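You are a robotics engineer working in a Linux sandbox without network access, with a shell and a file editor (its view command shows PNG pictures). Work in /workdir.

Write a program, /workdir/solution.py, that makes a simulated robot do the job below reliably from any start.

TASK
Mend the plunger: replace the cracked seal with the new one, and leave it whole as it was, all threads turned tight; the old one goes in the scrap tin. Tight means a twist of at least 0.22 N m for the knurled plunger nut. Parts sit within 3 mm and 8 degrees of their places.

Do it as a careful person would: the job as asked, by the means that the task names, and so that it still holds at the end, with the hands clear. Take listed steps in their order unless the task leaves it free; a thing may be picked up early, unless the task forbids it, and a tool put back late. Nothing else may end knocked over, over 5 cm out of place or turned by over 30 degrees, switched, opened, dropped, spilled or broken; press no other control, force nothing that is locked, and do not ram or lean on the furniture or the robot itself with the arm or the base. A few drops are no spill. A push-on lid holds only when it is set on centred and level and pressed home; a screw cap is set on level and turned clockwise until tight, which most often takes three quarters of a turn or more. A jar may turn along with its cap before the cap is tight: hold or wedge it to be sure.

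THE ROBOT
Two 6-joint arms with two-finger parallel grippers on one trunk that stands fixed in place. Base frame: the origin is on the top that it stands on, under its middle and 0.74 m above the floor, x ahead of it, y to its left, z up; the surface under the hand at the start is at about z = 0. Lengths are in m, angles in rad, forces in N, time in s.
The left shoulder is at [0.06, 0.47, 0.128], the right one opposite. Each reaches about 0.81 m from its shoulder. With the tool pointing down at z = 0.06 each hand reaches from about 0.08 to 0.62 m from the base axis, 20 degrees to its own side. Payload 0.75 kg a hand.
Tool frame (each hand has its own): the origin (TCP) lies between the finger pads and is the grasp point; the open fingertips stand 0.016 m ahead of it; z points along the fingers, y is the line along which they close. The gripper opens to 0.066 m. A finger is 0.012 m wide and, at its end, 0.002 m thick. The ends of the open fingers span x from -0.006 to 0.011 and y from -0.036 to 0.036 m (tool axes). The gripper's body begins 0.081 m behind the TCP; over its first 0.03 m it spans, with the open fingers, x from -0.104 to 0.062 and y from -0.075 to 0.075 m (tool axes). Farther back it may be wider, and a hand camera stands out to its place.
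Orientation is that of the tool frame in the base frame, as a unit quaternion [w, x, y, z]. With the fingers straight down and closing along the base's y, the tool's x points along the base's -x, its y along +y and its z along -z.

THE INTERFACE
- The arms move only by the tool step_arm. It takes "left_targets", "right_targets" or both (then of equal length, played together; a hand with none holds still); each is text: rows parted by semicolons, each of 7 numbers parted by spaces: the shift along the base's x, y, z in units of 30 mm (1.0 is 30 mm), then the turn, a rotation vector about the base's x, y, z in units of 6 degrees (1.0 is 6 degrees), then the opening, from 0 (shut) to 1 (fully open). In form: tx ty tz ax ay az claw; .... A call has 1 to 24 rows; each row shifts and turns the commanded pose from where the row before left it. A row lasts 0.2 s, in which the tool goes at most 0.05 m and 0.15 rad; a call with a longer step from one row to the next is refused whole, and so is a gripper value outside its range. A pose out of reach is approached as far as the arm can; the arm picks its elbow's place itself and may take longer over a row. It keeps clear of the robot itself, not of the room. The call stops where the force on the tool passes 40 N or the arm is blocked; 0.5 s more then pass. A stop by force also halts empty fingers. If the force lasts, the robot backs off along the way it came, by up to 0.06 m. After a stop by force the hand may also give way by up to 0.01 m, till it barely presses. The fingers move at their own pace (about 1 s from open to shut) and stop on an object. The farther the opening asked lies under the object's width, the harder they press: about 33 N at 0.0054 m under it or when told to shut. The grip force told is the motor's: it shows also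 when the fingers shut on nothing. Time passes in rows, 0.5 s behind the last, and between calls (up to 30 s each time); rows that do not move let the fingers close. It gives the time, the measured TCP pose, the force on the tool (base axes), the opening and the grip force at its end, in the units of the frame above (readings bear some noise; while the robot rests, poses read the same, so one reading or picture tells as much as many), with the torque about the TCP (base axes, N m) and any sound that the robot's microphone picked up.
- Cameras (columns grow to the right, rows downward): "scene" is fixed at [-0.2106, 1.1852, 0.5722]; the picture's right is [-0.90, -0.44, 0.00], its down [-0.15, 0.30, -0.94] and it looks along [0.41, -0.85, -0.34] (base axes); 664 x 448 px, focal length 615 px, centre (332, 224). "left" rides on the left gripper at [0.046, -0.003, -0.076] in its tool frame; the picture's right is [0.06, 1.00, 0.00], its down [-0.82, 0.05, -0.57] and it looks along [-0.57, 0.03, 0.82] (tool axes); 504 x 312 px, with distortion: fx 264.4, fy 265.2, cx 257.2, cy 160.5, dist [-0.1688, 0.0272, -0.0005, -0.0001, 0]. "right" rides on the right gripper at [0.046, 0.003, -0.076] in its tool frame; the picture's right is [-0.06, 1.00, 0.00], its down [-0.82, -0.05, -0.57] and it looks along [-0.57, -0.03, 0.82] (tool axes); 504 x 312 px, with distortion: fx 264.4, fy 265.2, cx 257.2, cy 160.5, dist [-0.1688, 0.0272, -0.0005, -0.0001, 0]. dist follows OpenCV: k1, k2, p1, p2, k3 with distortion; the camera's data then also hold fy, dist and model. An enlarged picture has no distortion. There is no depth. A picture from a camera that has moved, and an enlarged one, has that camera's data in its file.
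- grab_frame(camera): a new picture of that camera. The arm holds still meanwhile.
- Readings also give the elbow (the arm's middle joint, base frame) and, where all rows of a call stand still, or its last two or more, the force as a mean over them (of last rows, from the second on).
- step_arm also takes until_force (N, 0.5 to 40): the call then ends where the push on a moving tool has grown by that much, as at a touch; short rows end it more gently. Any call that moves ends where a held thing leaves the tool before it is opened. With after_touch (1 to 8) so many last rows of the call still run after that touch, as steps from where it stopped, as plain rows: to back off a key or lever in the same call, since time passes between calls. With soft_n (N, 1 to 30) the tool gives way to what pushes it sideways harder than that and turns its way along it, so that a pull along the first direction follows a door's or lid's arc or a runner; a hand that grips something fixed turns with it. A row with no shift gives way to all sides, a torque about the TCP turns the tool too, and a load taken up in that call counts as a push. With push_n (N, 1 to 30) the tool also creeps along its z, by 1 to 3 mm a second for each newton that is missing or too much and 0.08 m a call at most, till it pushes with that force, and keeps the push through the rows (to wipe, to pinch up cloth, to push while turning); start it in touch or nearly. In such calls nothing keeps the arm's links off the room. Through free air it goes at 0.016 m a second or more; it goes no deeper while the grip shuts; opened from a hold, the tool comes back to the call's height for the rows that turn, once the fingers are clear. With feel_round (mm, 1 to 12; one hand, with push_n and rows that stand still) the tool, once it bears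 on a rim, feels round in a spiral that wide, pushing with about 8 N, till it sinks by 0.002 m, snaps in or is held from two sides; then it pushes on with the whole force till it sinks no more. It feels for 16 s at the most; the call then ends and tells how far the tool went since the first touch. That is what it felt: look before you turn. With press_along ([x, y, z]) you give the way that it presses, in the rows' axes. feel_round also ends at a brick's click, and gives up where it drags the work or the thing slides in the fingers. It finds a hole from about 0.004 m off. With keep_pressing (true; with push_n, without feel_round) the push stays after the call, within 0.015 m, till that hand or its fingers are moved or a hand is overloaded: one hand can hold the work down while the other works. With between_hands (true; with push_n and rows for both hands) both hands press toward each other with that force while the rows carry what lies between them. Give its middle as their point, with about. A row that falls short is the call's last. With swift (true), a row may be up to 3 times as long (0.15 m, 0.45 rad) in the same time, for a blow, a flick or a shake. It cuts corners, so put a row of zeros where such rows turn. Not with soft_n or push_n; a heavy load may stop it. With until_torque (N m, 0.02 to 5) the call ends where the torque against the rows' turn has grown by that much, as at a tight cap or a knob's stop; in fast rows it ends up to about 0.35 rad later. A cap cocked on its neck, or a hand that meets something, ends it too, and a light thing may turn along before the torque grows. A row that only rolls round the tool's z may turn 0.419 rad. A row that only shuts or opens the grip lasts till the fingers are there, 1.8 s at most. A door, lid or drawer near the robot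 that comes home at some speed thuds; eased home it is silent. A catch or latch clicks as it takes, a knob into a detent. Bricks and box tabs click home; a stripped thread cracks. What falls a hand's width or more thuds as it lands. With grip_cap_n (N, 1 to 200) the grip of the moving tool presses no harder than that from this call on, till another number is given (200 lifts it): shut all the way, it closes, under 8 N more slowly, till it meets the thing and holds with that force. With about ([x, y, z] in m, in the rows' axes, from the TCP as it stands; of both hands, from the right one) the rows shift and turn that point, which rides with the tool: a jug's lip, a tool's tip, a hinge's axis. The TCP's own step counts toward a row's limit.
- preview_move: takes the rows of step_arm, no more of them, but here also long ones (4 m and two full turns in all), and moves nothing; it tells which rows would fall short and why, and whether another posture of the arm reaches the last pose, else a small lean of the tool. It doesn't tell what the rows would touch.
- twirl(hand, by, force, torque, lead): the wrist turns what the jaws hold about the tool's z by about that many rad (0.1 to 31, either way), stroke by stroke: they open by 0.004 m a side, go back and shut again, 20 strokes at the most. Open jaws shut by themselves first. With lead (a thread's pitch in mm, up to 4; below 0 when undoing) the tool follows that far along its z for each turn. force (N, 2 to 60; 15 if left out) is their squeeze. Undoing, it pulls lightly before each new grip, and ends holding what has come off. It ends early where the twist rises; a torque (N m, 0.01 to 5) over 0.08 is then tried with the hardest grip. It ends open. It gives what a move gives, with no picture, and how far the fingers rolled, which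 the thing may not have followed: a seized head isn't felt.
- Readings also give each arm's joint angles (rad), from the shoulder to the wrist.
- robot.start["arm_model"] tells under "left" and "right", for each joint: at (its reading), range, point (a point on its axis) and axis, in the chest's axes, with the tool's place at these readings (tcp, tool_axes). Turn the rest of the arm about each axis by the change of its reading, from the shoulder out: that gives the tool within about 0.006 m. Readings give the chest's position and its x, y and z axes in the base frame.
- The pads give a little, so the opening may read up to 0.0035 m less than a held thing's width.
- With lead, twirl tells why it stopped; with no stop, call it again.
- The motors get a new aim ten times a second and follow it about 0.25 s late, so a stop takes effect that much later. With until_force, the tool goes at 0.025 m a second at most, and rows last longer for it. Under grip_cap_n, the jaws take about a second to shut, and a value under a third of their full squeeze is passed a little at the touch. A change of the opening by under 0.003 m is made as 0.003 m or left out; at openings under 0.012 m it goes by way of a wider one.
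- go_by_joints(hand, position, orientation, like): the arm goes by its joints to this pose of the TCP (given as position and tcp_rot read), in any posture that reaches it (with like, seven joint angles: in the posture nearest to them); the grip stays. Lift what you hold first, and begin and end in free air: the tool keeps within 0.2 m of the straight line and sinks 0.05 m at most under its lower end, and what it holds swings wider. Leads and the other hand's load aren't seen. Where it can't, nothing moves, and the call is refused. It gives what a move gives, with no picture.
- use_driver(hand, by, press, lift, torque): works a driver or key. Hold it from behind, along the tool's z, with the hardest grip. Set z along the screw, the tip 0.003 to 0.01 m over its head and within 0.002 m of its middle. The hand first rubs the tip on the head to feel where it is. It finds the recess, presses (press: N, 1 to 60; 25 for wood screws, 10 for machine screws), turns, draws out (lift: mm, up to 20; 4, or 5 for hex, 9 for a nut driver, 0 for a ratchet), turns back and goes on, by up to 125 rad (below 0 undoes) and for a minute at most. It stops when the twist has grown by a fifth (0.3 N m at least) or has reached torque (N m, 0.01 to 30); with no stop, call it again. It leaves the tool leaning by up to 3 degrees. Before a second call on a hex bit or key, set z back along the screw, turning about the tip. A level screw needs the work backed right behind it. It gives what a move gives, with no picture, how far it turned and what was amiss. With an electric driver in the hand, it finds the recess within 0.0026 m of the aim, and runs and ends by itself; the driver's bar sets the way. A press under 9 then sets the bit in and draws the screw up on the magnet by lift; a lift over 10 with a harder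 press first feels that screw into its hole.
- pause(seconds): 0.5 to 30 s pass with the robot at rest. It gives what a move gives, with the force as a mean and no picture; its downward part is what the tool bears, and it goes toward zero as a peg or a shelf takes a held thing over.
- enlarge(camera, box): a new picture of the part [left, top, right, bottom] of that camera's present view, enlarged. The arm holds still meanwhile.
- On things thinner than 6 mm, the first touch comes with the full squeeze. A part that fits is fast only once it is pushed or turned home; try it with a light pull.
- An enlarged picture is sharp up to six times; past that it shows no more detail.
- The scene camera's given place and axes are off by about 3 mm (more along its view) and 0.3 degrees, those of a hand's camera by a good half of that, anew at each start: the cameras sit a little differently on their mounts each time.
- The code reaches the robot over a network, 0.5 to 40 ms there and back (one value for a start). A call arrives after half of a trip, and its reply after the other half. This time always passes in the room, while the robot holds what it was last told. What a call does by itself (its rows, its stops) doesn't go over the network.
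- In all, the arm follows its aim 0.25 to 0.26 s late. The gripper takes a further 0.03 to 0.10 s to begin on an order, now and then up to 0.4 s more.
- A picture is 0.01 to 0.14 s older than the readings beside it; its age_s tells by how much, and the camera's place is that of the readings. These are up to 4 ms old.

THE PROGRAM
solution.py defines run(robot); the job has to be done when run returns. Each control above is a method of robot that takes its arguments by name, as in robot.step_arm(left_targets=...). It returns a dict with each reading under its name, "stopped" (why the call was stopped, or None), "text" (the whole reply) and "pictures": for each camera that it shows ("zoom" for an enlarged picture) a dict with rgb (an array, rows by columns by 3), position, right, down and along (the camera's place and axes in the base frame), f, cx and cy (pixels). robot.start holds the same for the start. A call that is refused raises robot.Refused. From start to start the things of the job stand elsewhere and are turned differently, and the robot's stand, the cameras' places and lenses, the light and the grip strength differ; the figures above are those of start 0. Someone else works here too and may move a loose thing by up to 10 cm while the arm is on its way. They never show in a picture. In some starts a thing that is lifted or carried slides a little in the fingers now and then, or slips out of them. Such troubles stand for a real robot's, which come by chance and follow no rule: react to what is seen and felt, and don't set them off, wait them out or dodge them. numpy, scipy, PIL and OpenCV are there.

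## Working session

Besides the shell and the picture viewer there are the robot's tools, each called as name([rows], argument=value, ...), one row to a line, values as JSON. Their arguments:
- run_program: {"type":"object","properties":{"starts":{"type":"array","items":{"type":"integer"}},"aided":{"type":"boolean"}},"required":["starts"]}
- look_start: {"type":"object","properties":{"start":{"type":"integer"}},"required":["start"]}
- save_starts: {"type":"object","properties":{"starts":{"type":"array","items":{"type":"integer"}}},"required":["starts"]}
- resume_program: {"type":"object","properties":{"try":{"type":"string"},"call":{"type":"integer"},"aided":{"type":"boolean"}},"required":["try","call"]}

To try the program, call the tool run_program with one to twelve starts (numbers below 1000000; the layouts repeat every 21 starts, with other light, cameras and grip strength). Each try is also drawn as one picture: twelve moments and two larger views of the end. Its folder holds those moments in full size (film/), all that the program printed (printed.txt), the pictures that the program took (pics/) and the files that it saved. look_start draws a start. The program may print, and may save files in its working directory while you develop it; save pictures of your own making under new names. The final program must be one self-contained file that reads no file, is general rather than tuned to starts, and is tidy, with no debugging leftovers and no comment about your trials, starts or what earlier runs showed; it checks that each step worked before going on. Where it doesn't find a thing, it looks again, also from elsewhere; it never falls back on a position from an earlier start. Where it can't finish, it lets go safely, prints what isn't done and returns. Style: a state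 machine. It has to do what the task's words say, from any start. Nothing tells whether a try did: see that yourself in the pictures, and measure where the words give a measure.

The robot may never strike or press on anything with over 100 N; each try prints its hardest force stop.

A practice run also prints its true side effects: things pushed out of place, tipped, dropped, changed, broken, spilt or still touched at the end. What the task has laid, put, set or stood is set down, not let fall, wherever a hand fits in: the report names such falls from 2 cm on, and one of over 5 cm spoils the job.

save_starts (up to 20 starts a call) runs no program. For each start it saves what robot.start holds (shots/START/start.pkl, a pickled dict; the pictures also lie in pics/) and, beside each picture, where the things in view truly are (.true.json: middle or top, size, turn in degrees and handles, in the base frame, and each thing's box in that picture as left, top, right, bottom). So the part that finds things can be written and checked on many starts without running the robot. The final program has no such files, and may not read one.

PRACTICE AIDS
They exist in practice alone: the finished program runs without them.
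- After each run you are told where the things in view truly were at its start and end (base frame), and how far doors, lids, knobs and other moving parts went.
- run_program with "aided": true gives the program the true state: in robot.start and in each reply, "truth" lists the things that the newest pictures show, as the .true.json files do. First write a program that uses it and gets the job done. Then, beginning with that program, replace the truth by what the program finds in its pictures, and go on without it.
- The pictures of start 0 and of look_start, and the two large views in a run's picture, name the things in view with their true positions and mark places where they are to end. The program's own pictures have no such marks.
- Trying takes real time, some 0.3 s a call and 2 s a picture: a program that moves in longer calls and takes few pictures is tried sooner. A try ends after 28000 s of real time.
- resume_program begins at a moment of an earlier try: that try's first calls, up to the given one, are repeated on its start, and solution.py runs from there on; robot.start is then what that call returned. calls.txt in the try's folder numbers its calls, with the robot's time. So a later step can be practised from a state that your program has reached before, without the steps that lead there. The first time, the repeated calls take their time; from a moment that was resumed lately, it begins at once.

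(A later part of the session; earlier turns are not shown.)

View /tmp/b.png

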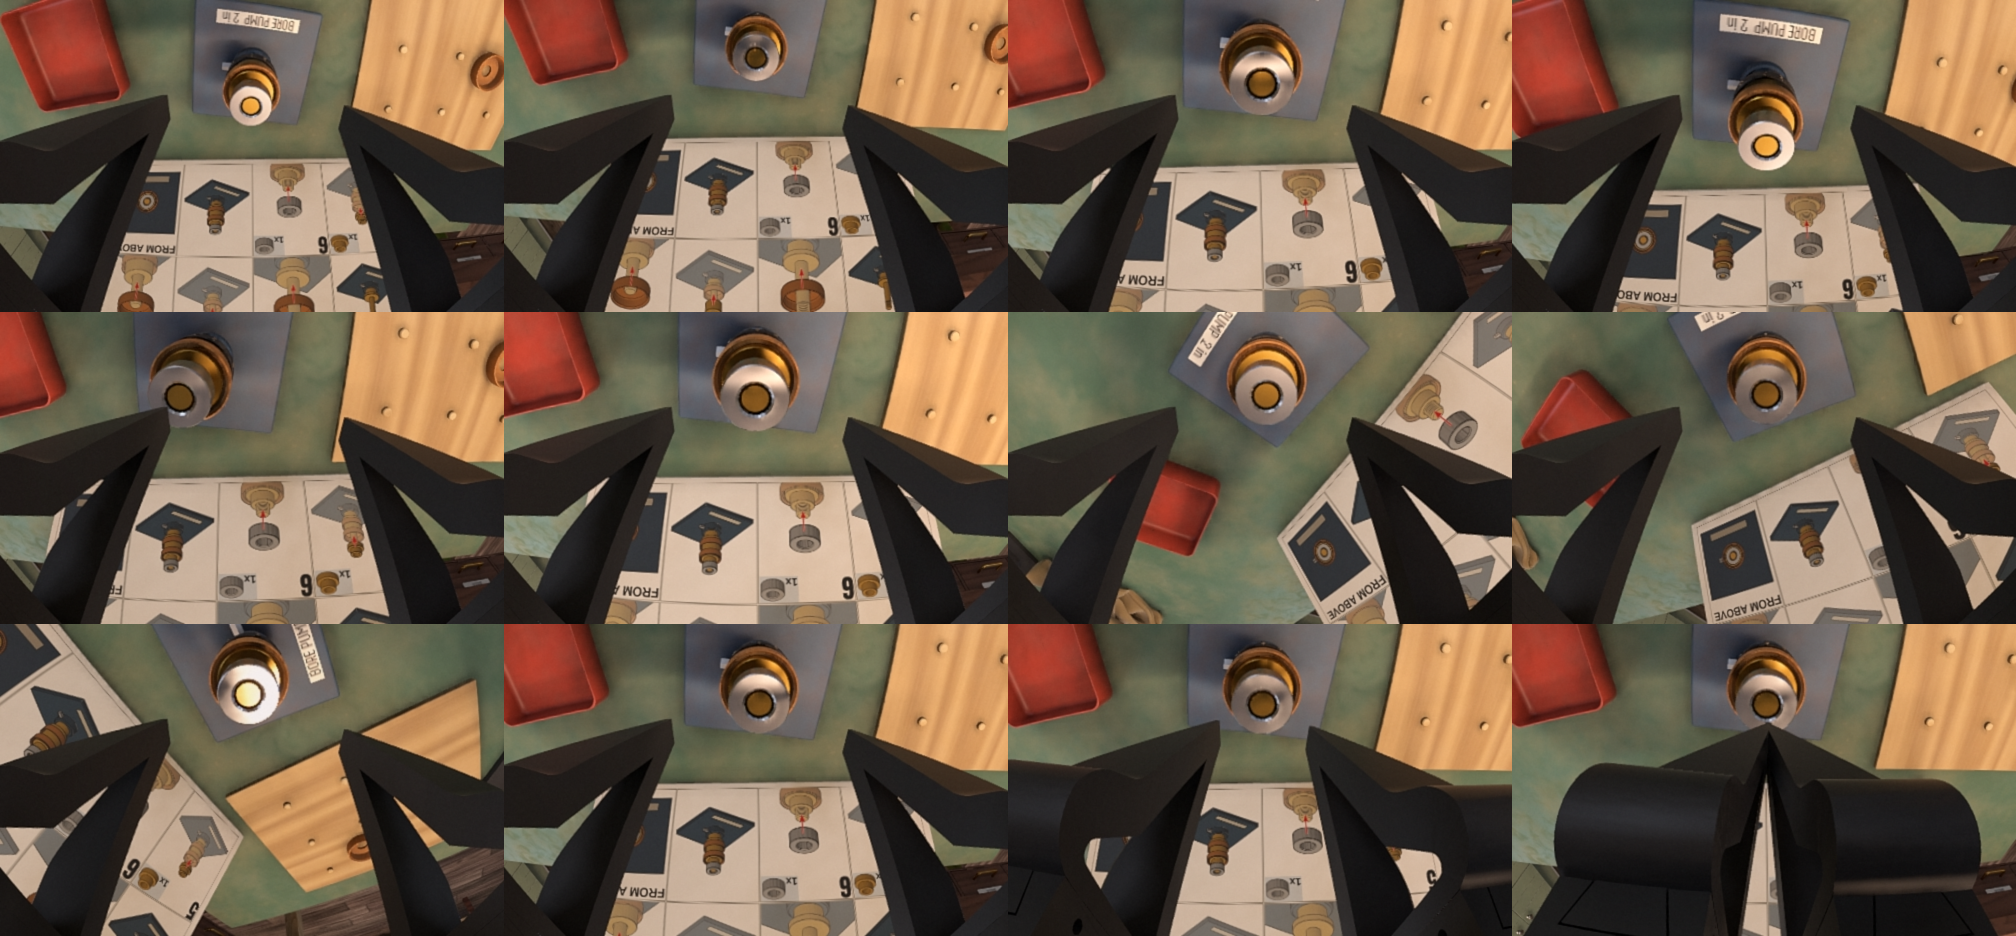

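```bash
cd /workdir; cat > dev/dv.py <<'EOF'
import numpy as np, cv2, json, pickle
from PIL import Image
from scipy.spatial.transform import Rotation as Rot
np.set_printoptions(precision=2,suppress=True,linewidth=200)
def loadpic(base):
    d=json.load(open(base+'.json')); d['rgb']=np.array(Image.open(base+'.png').convert('RGB'))
    for k in ['position','right','down','along']: d[k]=np.array(d[k])
    return d
def proj(d,P):
    R=np.stack([d['right'],d['down'],d['along']],1)
    Q=(np.atleast_2d(P)-d['position'])@R
    return Q[:,:2]/Q[:,2:]*[d['f'],d.get('fy',d['f'])]+[d['cx'],d['cy']]
def mosaic(ims,cols,path,scale=1):
    h=max(i.shape[0] for i in ims);w=max(i.shape[1] for i in ims)
    rows=(len(ims)+cols-1)//cols
    W=np.zeros((h*rows,w*cols,3),np.uint8)
    for j,i in enumerate(ims): W[(j//cols)*h:(j//cols)*h+i.shape[0],(j%cols)*w:(j%cols)*w+i.shape[1]]=i
    if scale!=1: W=cv2.resize(W,None,fx=scale,fy=scale,interpolation=cv2.INTER_AREA if scale<1 else cv2.INTER_CUBIC)
    Image.fromarray(W).save(path)
EOF
cat > /tmp/g.py <<'EOF'
import sys; sys.path.insert(0,'/workdir/dev')
from dv import *
out=[]
for nm in ['002','001']:
    d=loadpic(f'/workdir/runs/003_start12/pics/{nm}_zoom')
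    S=np.array([0.381,0.123,0])
    if nm=='002':
        u=proj(d,S+[0,0,0.131])[0]; off=(np.array([317.5,47.5])-u)/d['f']; print(off*d['f'])
    K=2
    im=cv2.resize(d['rgb'],None,fx=K,fy=K,interpolation=cv2.INTER_CUBIC)
    def dr(P,c):
        for p in (proj(d,P)+off*d['f']+0.5)*K-0.5: cv2.circle(im,(int(round(p[0])),int(round(p[1]))),1,c,-1)
    a=np.linspace(0,2*np.pi,36)
    for r,z in [(17,131),(8,131),(17,115),(14,100),(20,100),(25.5,102),(22.5,102),(25.5,86),(25.5,72),(25.5,56),(22,48),(16,34),(23,34),(23,15)]:
        dr(S+np.c_[r*np.cos(a),r*np.sin(a),z+0*a]/1000,(0,255,0))
    Rz=Rot.from_euler('z',-97,degrees=True)
    for z in [3,15]:
        t=np.linspace(-70,70,20)
        for s in (-70,70):
            dr(S+Rz.apply(np.c_[t,s+0*t,z+0*t]/1000),(255,255,0));dr(S+Rz.apply(np.c_[s+0*t,t,z+0*t]/1000),(255,255,0))
    out.append(im[:,380:900] if nm=='002' else im[:,200:1200])
Image.fromarray(np.hstack(out)).save('/tmp/a.png')
EOF
python3 /tmp/g.py
```

```text
[-6.13  4.44]
```

View /tmp/a.png

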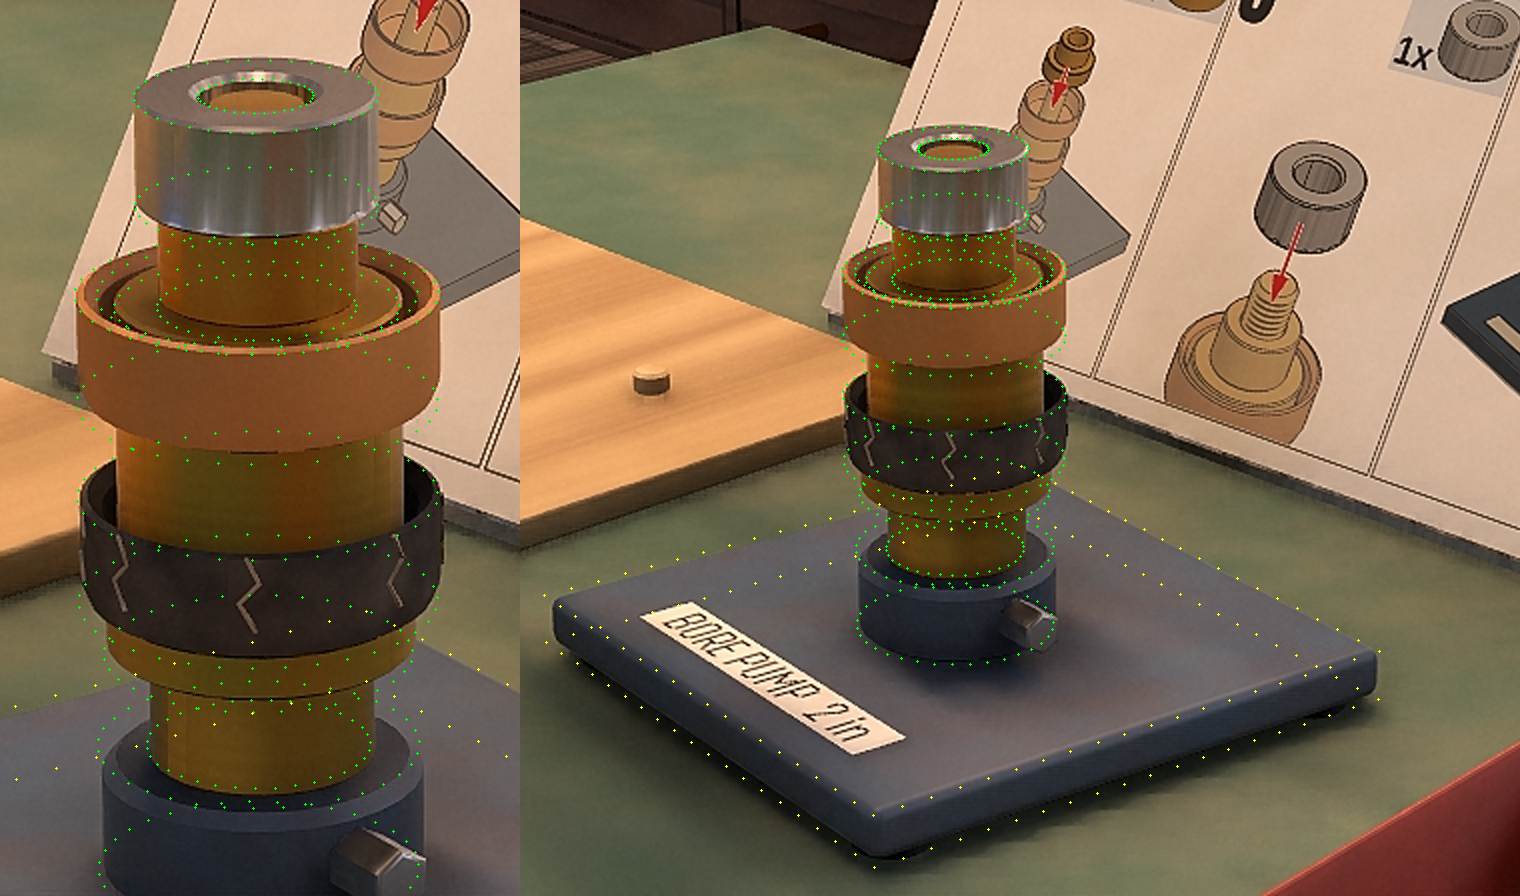

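```bash
cd /workdir; cat > /tmp/k.py <<'EOF'
import sys; sys.path.insert(0,'/workdir/dev')
from dv import *
s=pickle.load(open('shots/12/start.pkl','rb'))
L=pickle.load(open('runs/004_start12/log.pkl','rb'))
m=s['arm_model']['left']; J=[0,1,3,4,5,6]
at=np.array(m['at'])[J]; ax=np.array(m['axis'])[J]; ax/=np.linalg.norm(ax,axis=1)[:,None]; pt=np.array(m['point'])[J]+s['chest position']; tcp=np.array(m['tcp'])+s['chest position']; R0=Rot.from_matrix(np.array(m['tool_axes']).T)
def fk(q):
    p=tcp.copy();R=R0
    for i in range(5,-1,-1):
        r=Rot.from_rotvec(ax[i]*(q[i]-at[i])); p=pt[i]+r.apply(p-pt[i]); R=r*R
    return p,R
def ik(p,R,q):
    q=q.copy()
    for it in range(10):
        p0,R0_=fk(q); e=np.r_[p-p0,(R*R0_.inv()).as_rotvec()]
        Jm=np.zeros((6,6))
        for i in range(6):
            d=q.copy();d[i]+=1e-6;p1,R1=fk(d);Jm[:,i]=np.r_[p1-p0,(R1*R0_.inv()).as_rotvec()]/1e-6
        q+=np.linalg.solve(Jm,e)
    return q,Jm
k=0
for l in L:
    if l[0]!='move': continue
    r=l[1]; q=np.array(r['left_joint angles'])[J]
    p,R=fk(q); w=r['left_tcp_rot']; Rm=Rot.from_quat([*w[1:],w[0]])
    qm,Jm=ik(np.array(r['left_position']),Rm,q); qc,_=ik(l[2],Rot.from_quat(l[3]),q)
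    tau=Jm.T@np.r_[r['left_contact_force'],r['left_wrist_torque']]
    if k<36 or k>80: print(k,'fkerr',(p-r['left_position'])*1000,'qc',qc*1000,'qc-q',(qc-q)*1000,'tau',tau)
    k+=1
EOF
python3 /tmp/k.py | sed 's/  */ /g'
```

```text
0 fkerr [-0.17 -0.59 0.54] qc [ 660.9 -46.91 1432.06 0.65 1767.15 662.36] qc-q [-2.1 0.09 1.06 0.65 1.15 -0.64] tau [ 0.02 -0.66 -1.43 -0.07 -0.48 0.02]
1 fkerr [-0.17 -0.59 0.54] qc [ 660.9 -46.91 1432.06 0.65 1767.15 662.36] qc-q [-2.1 0.09 1.06 0.65 1.15 -0.64] tau [-0.12 -0.34 -1.29 -0.12 -0.57 0.03]
2 fkerr [ 0.29 -0.04 0.33] qc [ 890.01 323.2 1059.88 0.59 1759.1 889.45] qc-q [ 0.01 9.2 -13.12 2.59 7.1 1.45] tau [-0.17 2.36 5.64 0.01 3.38 -0.04]
3 fkerr [0.27 0.15 0.22] qc [ 890.01 323.2 1059.88 0.59 1759.1 889.45] qc-q [ 0.01 7.2 -10.12 2.59 5.1 1.45] tau [-0.28 2.05 5.46 -0.04 3.39 -0.05]
4 fkerr [0.27 0.25 0.12] qc [ 890.01 323.2 1059.88 0.59 1759.1 889.45] qc-q [ 0.01 7.2 -10.12 2.59 5.1 1.45] tau [-0.47 1.87 5.3 -0.12 3.36 -0.06]
5 fkerr [ 0.5 0.26 -0.25] qc [ 824.2 443.3 871.1 0.56 1827.82 823.67] qc-q [ -2.8 12.3 -22.9 2.56 10.82 -2.33] tau [-0.3 2.27 5.71 -0.07 4.08 0.03]
6 fkerr [ 0.12 0.14 -0.1 ] qc [ 824.2 406.45 1099.22 0.55 1636.55 823.58] qc-q [ -2.8 -26.55 -0.78 2.55 -0.45 -2.42] tau [-0.52 -1.79 -6.09 -0.17 -4.19 0.01]
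7 fkerr [ 0.32 -0.05 0.01] qc [ 890.01 303.52 1257.1 0.59 1581.56 889.36] qc-q [ 0.01 -31.48 4.1 2.59 1.56 -0.64] tau [-0.07 -1.19 -5.7 0.01 -3.76 -0.04]
8 fkerr [0.37 0.04 0.01] qc [ 824.2 406.45 1099.22 0.55 1636.55 823.58] qc-q [ -4.8 13.45 -24.78 2.55 11.55 -5.42] tau [-0.01 2.23 6.07 0.07 3.82 0.04]
9 fkerr [0.14 0.17 0.45] qc [ 763.01 294.81 1270.02 0.52 1577.41 762.35] qc-q [ -4.99 -24.19 -0.98 2.52 -0.59 -3.65] tau [ 0.43 -0.88 -5.66 0.21 -3.83 0.05]
10 fkerr [0.23 0. 0.21] qc [ 824.2 406.45 1099.22 0.55 1636.55 823.58] qc-q [ 2.2 13.45 -22.78 2.55 11.55 1.58] tau [-0.53 1.7 5.66 -0.17 3.78 -0.02]
11 fkerr [0.34 0.29 0.02] qc [ 824.2 404.15 1186.22 0.56 1551.85 823.53] qc-q [ 2.2 8.15 -0.78 2.56 -0.15 1.53] tau [-1.15 -2.74 -2.84 -0.49 -0.72 -0.04]
12 fkerr [-0.06 -0.45 0.22] qc [ 822.65 406.81 1182.02 0.56 1553.38 821.98] qc-q [-1.35 10.81 -6.98 2.56 3.38 -0.02] tau [-0. -0.86 -0.1 0.06 0.52 0.03]
13 fkerr [-0.06 -0.45 0.42] qc [ 821.1 409.49 1177.8 0.55 1554.93 820.44] qc-q [ -2.9 13.49 -11.2 2.55 4.93 -1.56] tau [ 0.26 -1.09 -0.1 0.14 0.64 -0.02]
14 fkerr [-0.33 -0.2 -0.07] qc [ 819.56 412.17 1173.56 0.55 1556.49 818.9 ] qc-q [ -4.44 12.17 -15.44 2.55 6.49 -3.1 ] tau [-0.13 -0.05 2.23 -0.03 2. -0.01]
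15 fkerr [0.06 0.44 0.01] qc [ 818.02 414.87 1169.29 0.55 1558.07 817.36] qc-q [ -3.98 11.87 -19.71 2.55 8.07 -2.64] tau [0.41 1.71 5.33 0.22 3.45 0.04]
16 fkerr [ 0.1 0.07 -0.13] qc [ 816.49 417.58 1164.99 0.55 1559.65 815.83] qc-q [ -5.51 12.58 -22.01 2.55 9.65 -4.17] tau [0.15 2.21 5.78 0.16 3.56 0.04]
17 fkerr [ 0.06 0.19 -0.1 ] qc [ 814.96 420.3 1160.67 0.55 1561.26 814.3 ] qc-q [ -5.04 10.3 -19.33 2.55 9.26 -4.7 ] tau [0.25 1.96 5.81 0.17 3.65 0.04]
18 fkerr [ 0.14 -0.01 0.4 ] qc [ 816.49 417.58 1164.99 0.55 1559.65 815.83] qc-q [ -3.51 7.58 -13.01 2.55 7.65 -3.17] tau [ 0.26 -0.6 0.37 0.12 0.72 0.02]
19 fkerr [ 0.14 -0.11 0.5 ] qc [ 818.02 414.87 1169.29 0.55 1558.07 817.36] qc-q [-1.98 4.87 -8.71 2.55 6.07 -1.64] tau [-0.34 -2.05 -2.78 -0.09 -1.03 -0. ]
20 fkerr [ 0.14 -0.11 0.7 ] qc [ 819.56 412.17 1173.56 0.55 1556.49 818.9 ] qc-q [-0.44 2.17 -4.44 2.55 4.49 -0.1 ] tau [ 0.01 -1.97 -2.65 0.05 -0.99 -0.01]
21 fkerr [ 0.21 -0.15 0.7 ] qc [ 821.1 409.49 1177.8 0.55 1554.93 820.44] qc-q [ 1.1 -0.51 -5.2 2.55 4.93 0.44] tau [-0.15 -1.64 -3.06 -0.08 -1.58 -0.06]
22 fkerr [0.06 0.11 0.5 ] qc [ 822.65 406.81 1182.02 0.56 1553.38 821.98] qc-q [ 0.65 -3.19 -4.98 2.56 3.38 -0.02] tau [-0.32 -1.81 -3.87 -0.14 -2.06 -0.02]
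23 fkerr [0.33 0.14 0.4 ] qc [ 824.2 404.15 1186.22 0.56 1551.85 823.53] qc-q [ 0.2 -5.85 -5.78 2.56 3.85 -0.47] tau [-0.38 -2.13 -4.46 -0.18 -2.5 -0.03]
24 fkerr [ 0.39 -0.09 0.31] qc [ 825.76 401.51 1190.39 0.56 1550.32 825.09] qc-q [ 1.76 -8.49 -6.61 2.56 4.32 1.09] tau [-0.23 -1.95 -4.66 -0.06 -2.63 -0.01]
25 fkerr [ 0.01 -0.17 0.12] qc [ 827.32 398.87 1194.53 0.56 1548.81 826.65] qc-q [ 0.32 -11.13 -6.47 2.56 3.81 0.65] tau [-0.39 -1.81 -4.77 -0.17 -2.78 -0.05]
26 fkerr [ 0.16 -0.34 0.32] qc [ 828.88 396.24 1198.65 0.56 1547.32 828.21] qc-q [ -0.12 -13.76 -5.35 2.56 4.32 1.21] tau [-0.39 -1.66 -4.81 -0.15 -2.88 -0.04]
27 fkerr [0.08 0.09 0.04] qc [ 830.45 393.63 1202.75 0.56 1545.83 829.78] qc-q [ 1.45 -16.37 -5.25 2.56 2.83 0.78] tau [-0.25 -1.64 -5.11 -0.1 -3.15 -0.01]
28 fkerr [ 0.17 -0.22 -0.16] qc [ 832.02 391.03 1206.83 0.56 1544.36 831.35] qc-q [ 1.02 -18.97 -3.17 2.56 3.36 0.35] tau [ 0.09 -1.48 -5. 0.1 -3.18 0.01]
29 fkerr [0.18 0.25 0.91] qc [ 833.6 388.44 1210.88 0.56 1542.89 832.93] qc-q [ 0.6 -19.56 -9.12 2.56 4.89 -0.07] tau [-0.56 -1.14 -5.43 -0.21 -3.66 -0.02]
30 fkerr [-0.01 0.57 0.32] qc [ 832.02 391.03 1206.83 0.56 1544.36 831.35] qc-q [ -0.98 -16.97 -15.17 2.56 6.36 -1.65] tau [-0.49 -0.13 -3.47 -0.21 -2.64 -0. ]
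31 fkerr [-0.01 0.57 0.22] qc [ 830.45 393.63 1202.75 0.56 1545.83 829.78] qc-q [ -2.55 -14.37 -19.25 2.56 7.83 -3.22] tau [ 0.32 1.75 1.09 0.14 -0.2 -0.01]
32 fkerr [0.18 0.25 0.61] qc [ 828.88 396.24 1198.65 0.56 1547.32 828.21] qc-q [ -4.12 -11.76 -21.35 2.56 9.32 -4.79] tau [ 0.35 0.93 -0.37 0.19 -0.81 0.03]
33 fkerr [-0.32 -0.25 0.21] qc [ 827.32 398.87 1194.53 0.56 1548.81 826.65] qc-q [ -5.68 -9.13 -25.47 2.56 10.81 -4.35] tau [0.47 2.34 2.94 0.23 1.03 0.04]
34 fkerr [ 0.05 -0.29 0.28] qc [ 825.76 401.51 1190.39 0.56 1550.32 825.09] qc-q [ -5.24 -6.49 -22.61 2.56 11.32 -3.91] tau [ 0.51 2.63 4.2 0.24 1.84 -0.01]
35 fkerr [ 0.03 0.25 -0.22] qc [ 824.2 404.15 1186.22 0.56 1551.85 823.53] qc-q [ -4.8 -3.85 -21.78 2.56 8.85 -3.47] tau [0.64 3.11 4.78 0.34 2.09 0.01]
81 fkerr [0.45 0.08 0.16] qc [ 824.2 404.33 1192.6 0.56 1545.28 823.53] qc-q [ -2.8 -3.67 -17.4 2.56 11.28 -3.47] tau [-0.05 1.21 1.79 -0.01 0.61 0.01]
82 fkerr [0.31 0.06 0.07] qc [ 824.2 404.24 1189.42 0.56 1548.56 823.53] qc-q [ -2.8 -3.76 -20.58 2.56 10.56 -3.47] tau [0.7 2.34 3.91 0.32 1.78 0.01]
83 fkerr [0.11 0.17 0.17] qc [ 824.2 404.15 1186.22 0.56 1551.85 823.53] qc-q [ -2.8 -3.85 -19.78 2.56 8.85 -3.47] tau [0.08 2.84 4.65 0.07 2.11 0.03]
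84 fkerr [0.23 0.12 0.06] qc [ 824.2 406.45 1099.22 0.55 1636.55 823.58] qc-q [ -2.8 -1.55 -26.78 2.55 15.55 -3.42] tau [-0.06 2.67 4.46 0.04 2.17 0.01]
85 fkerr [0.36 0.02 0.16] qc [ 824.38 406.63 1098.94 -0.21 1636.88 -223.49] qc-q [ 2.38 -1.37 -15.06 -10.21 6.88 -5.49] tau [0.15 2.7 5.17 0.17 2.76 0.02]
86 fkerr [ 0.2 0.05 -0.15] qc [ 824.28 406.59 1099.01 0.2 1636.84 300.03] qc-q [ 2.28 -1.41 -14.99 -6.8 8.84 9.03] tau [-0.08 -1.97 -3.38 0.05 -1.61 -0.04]
87 fkerr [-0.31 -0.47 -0.14] qc [ 824.17 406.25 1099.53 0.75 1636.07 1347.16] qc-q [ -6.83 -1.75 -14.47 10.75 8.07 -1.84] tau [ 0.13 -0.72 -1.34 0.18 -0.63 -0.01]
88 fkerr [0.39 0.23 0.48] qc [ 824.19 406.05 1099.85 0.73 1635.54 1870.78] qc-q [ -6.81 -1.95 -3.15 16.73 -10.46 -0.22] tau [-0.17 2.33 5.87 -0.08 3.61 -0.01]
89 fkerr [ 0.03 -0.59 0.64] qc [ 824.2 406.45 1099.22 0.55 1636.55 823.58] qc-q [-6.8 -1.55 -7.78 3.55 8.55 -5.42] tau [ 0.17 -2.23 -4.18 -0.07 -2.23 -0. ]
90 fkerr [-0.33 -0.27 0.44] qc [ 824.2 406.45 1099.22 0.55 1636.55 823.58] qc-q [-6.8 -1.55 -8.78 3.55 4.55 -5.42] tau [0.24 0.16 0.45 0.15 0.06 0. ]
91 fkerr [-0.16 -0.46 0.54] qc [ 824.2 406.45 1099.22 0.55 1636.55 823.58] qc-q [-6.8 -1.55 -8.78 3.55 6.55 -5.42] tau [-0.03 -1.42 -2.57 0.09 -1.23 0.07]
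92 fkerr [-0.33 -0.47 0.64] qc [ 824.2 406.45 1099.22 0.55 1636.55 823.58] qc-q [-6.8 -1.55 -8.78 3.55 4.55 -5.42] tau [0.31 0.93 1.88 0.2 0.9 0.05]
```

```bash
cd /workdir; cat > /tmp/f.py <<'EOF'
import sys; sys.path.insert(0,'/workdir/dev')
from dv import *
L=pickle.load(open('runs/004_start12/log.pkl','rb'))
P=[l[1]['pictures']['left'] for l in L if l[0]=='pic']
out=[]
for i in [17,16,15][::1]:
    d=P[i+0] if i<len(P) else None
print(len(P))
for i in [-1,-3,-2]:
    d=P[i]; im=(255*(d['rgb']/255.)**0.5).astype(np.uint8)
    im=cv2.resize(im[80:200,120:390],None,fx=4,fy=4,interpolation=cv2.INTER_CUBIC)
    for x in range(120,390,20): cv2.line(im,((x-120)*4+2,0),((x-120)*4+2,8),(255,0,0)); cv2.putText(im,str(x),((x-120)*4,20),0,0.4,(255,255,0))
    for y in range(80,200,20): cv2.line(im,(0,(y-80)*4+2),(8,(y-80)*4+2),(255,0,0)); cv2.putText(im,str(y),(10,(y-80)*4+5),0,0.4,(255,255,0))
    out.append(im)
mosaic(out[:2],1,'/tmp/a.png')
for i in range(0,21,3):
    s=pickle.load(open(f'shots/{i}/start.pkl','rb'))
    for h in ['left','right']:
        d=s['pictures'][h]; w=s[h+'_tcp_rot']; R=Rot.from_quat([*w[1:],w[0]])
        print(i,h,R.inv().apply(d['position']-s[h+'_position'])*1000,R.inv().apply(d['along'])*100,R.inv().apply(d['right'])*100,d['f'],d['fy'],d['cx'],d['cy'],d['dist']*100,d['rgb'].shape)
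EOF
python3 /tmp/f.py | sed 's/  */ /g'
```

```text
19
0 left [ 46.1 -2.79 -75.94] [-57.24 3.4 81.93] [ 6.17 99.81 0.17] 264.4 265.2 257.2 160.5 [-16.88 2.72 -0.05 -0.01 0. ] (312, 504, 3)
0 right [ 47. 3.38 -75.77] [-57.43 -3.46 81.79] [-5.92 99.83 0.07] 264.4 265.2 257.2 160.5 [-16.88 2.72 -0.05 -0.01 0. ] (312, 504, 3)
3 left [ 46.46 -2.44 -75.85] [-57.18 3.45 81.97] [ 6.07 99.81 0.03] 264.4 265.2 257.2 160.5 [-16.88 2.72 -0.05 -0.01 0. ] (312, 504, 3)
3 right [ 45.99 2.23 -75.36] [-57.4 -3.55 81.81] [-6.03 99.81 0.1 ] 264.4 265.2 257.2 160.5 [-16.88 2.72 -0.05 -0.01 0. ] (312, 504, 3)
6 left [ 46.36 -2.79 -76.05] [-57.26 3.42 81.91] [ 5.98 99.82 0.01] 264.4 265.2 257.2 160.5 [-16.88 2.72 -0.05 -0.01 0. ] (312, 504, 3)
6 right [ 46.71 2.06 -75.72] [-57.31 -3.55 81.87] [-5.9 99.82 0.19] 264.4 265.2 257.2 160.5 [-16.88 2.72 -0.05 -0.01 0. ] (312, 504, 3)
9 left [ 46.5 -3.18 -75.86] [-57.44 3.51 81.77] [ 5.84 99.83 -0.18] 264.4 265.2 257.2 160.5 [-16.88 2.72 -0.05 -0.01 0. ] (312, 504, 3)
9 right [ 46.64 3.89 -75.37] [-57.23 -3.39 81.93] [-6.15 99.8 -0.17] 264.4 265.2 257.2 160.5 [-16.88 2.72 -0.05 -0.01 0. ] (312, 504, 3)
12 left [ 46.51 -3.45 -75.75] [-57.56 3.44 81.69] [ 5.86 99.83 -0.07] 264.4 265.2 257.2 160.5 [-16.88 2.72 -0.05 -0.01 0. ] (312, 504, 3)
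12 right [ 47.15 3.34 -75.36] [-57.42 -3.42 81.79] [-6.04 99.82 -0.07] 264.4 265.2 257.2 160.5 [-16.88 2.72 -0.05 -0.01 0. ] (312, 504, 3)
15 left [ 46.66 -2.83 -76.07] [-57.48 3.54 81.75] [ 6.13 99.81 -0.02] 264.4 265.2 257.2 160.5 [-16.88 2.72 -0.05 -0.01 0. ] (312, 504, 3)
15 right [ 45.75 2.83 -75.56] [-57.45 -3.47 81.77] [-5.98 99.81 0.02] 264.4 265.2 257.2 160.5 [-16.88 2.72 -0.05 -0.01 0. ] (312, 504, 3)
18 left [ 46.45 -2.64 -75.45] [-57.52 3.46 81.72] [ 5.91 99.82 -0.06] 264.4 265.2 257.2 160.5 [-16.88 2.72 -0.05 -0.01 0. ] (312, 504, 3)
18 right [ 47.4 2.69 -75.63] [-57.44 -3.62 81.77] [-6.16 99.81 0.08] 264.4 265.2 257.2 160.5 [-16.88 2.72 -0.05 -0.01 0. ] (312, 504, 3)
```

View /tmp/a.png

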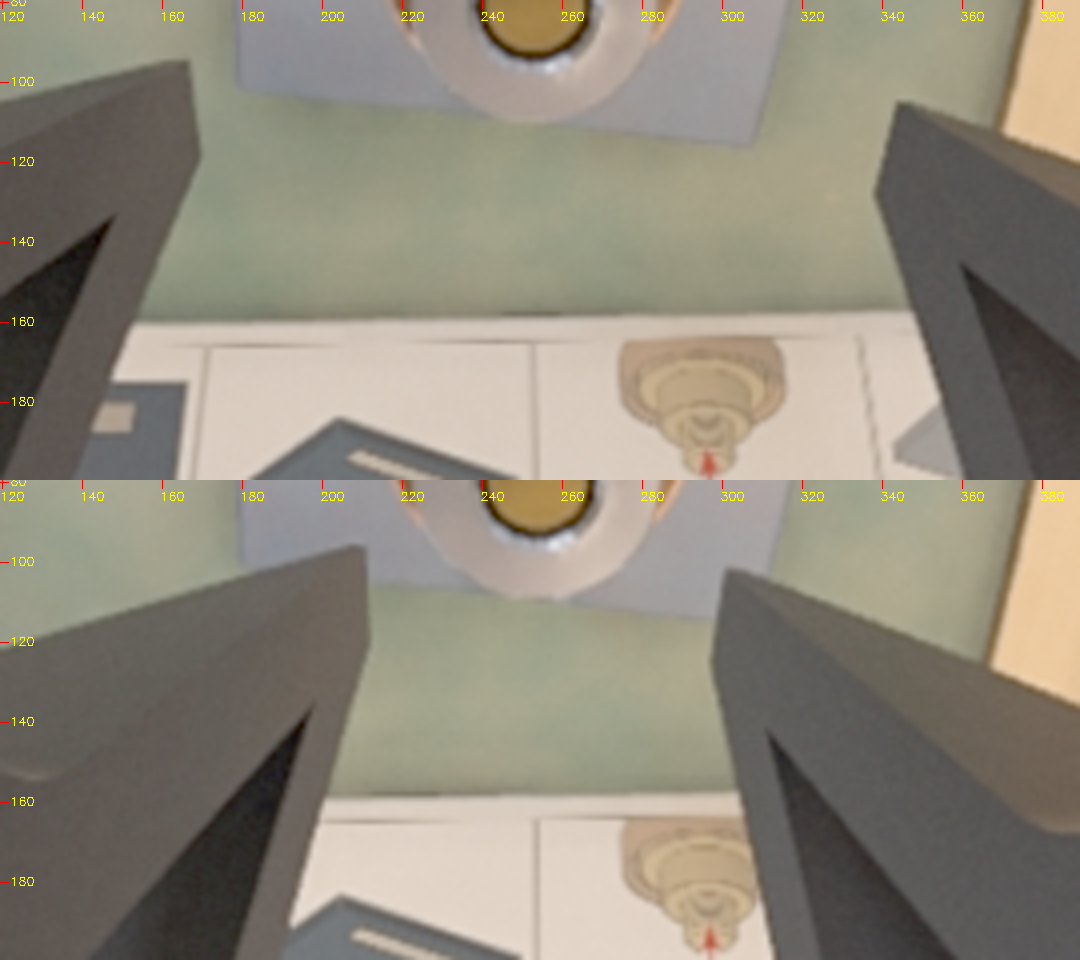

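```bash
cd /workdir; cat > /tmp/f2.py <<'EOF'
import sys; sys.path.insert(0,'/workdir/dev')
from dv import *
K=np.array([[264.4,0,257.2],[0,265.2,160.5],[0,0,1]]);D=np.array([-0.1688,0.0272,-0.0005,-0.0001,0])
al=np.array([-.574,.0348,.818]);al/=np.linalg.norm(al);ri=np.array([.06,.998,0]);ri-=al*(ri@al);ri/=np.linalg.norm(ri);R=np.stack([ri,np.cross(al,ri),al],1);C=np.array([46.5,-3,-75.7])
def ray(u):
    n=cv2.undistortPointsIter(np.array([[u]],float),K,D,None,None,(3,50,1e-9))[0,0]; return R@np.r_[n,1]
def px(x,y,row): return ((x+0.5)/4-0.5+120,(y-480*row+0.5)/4-0.5+80)
pts={'A':[(188,60,0,-33),(898,101,0,33),(364,546,1,-16.5),(726,567,1,16.5)],'B':[(201,156,0,-33),(874,193,0,33),(370,641,1,-16.5),(711,661,1,16.5)],'V':[(114,213,0,-33),(960,261,0,33),(315,703,1,-16.5),(767,728,1,16.5)]}
for k,v in pts.items():
    A=[];b=[]
    for x,y,row,g in v:
        d=ray(px(x,y,row)); d/=np.linalg.norm(d); M=np.eye(3)-np.outer(d,d)
        A.append(M); b.append(M@(C-[0,g,0]))
    s,res,_,_=np.linalg.lstsq(np.vstack(A),np.concatenate(b),rcond=None); print(k,s,res)
for x,y,row,g in [(86,479,0,-33),(972,479,0,33),(283,959,1,-16.5),(775,959,1,16.5)]:
    d=ray(px(x,y,row)); t=(g+0.2-C[1])/d[1]; print(C+t*d)
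EOF
python3 /tmp/f2.py
```

```text
A [10.14 -1.16 15.13] [0.02]
B [ 0.17 -1.09 15.64] [0.05]
V [ 6.44 -1.18 -7.15] [0.94]
[ -5.88 -32.8  -23.  ]
[ -7.24  33.2  -17.34]
[  2.3  -16.3  -30.16]
[ -5.87  16.7  -19.46]
```

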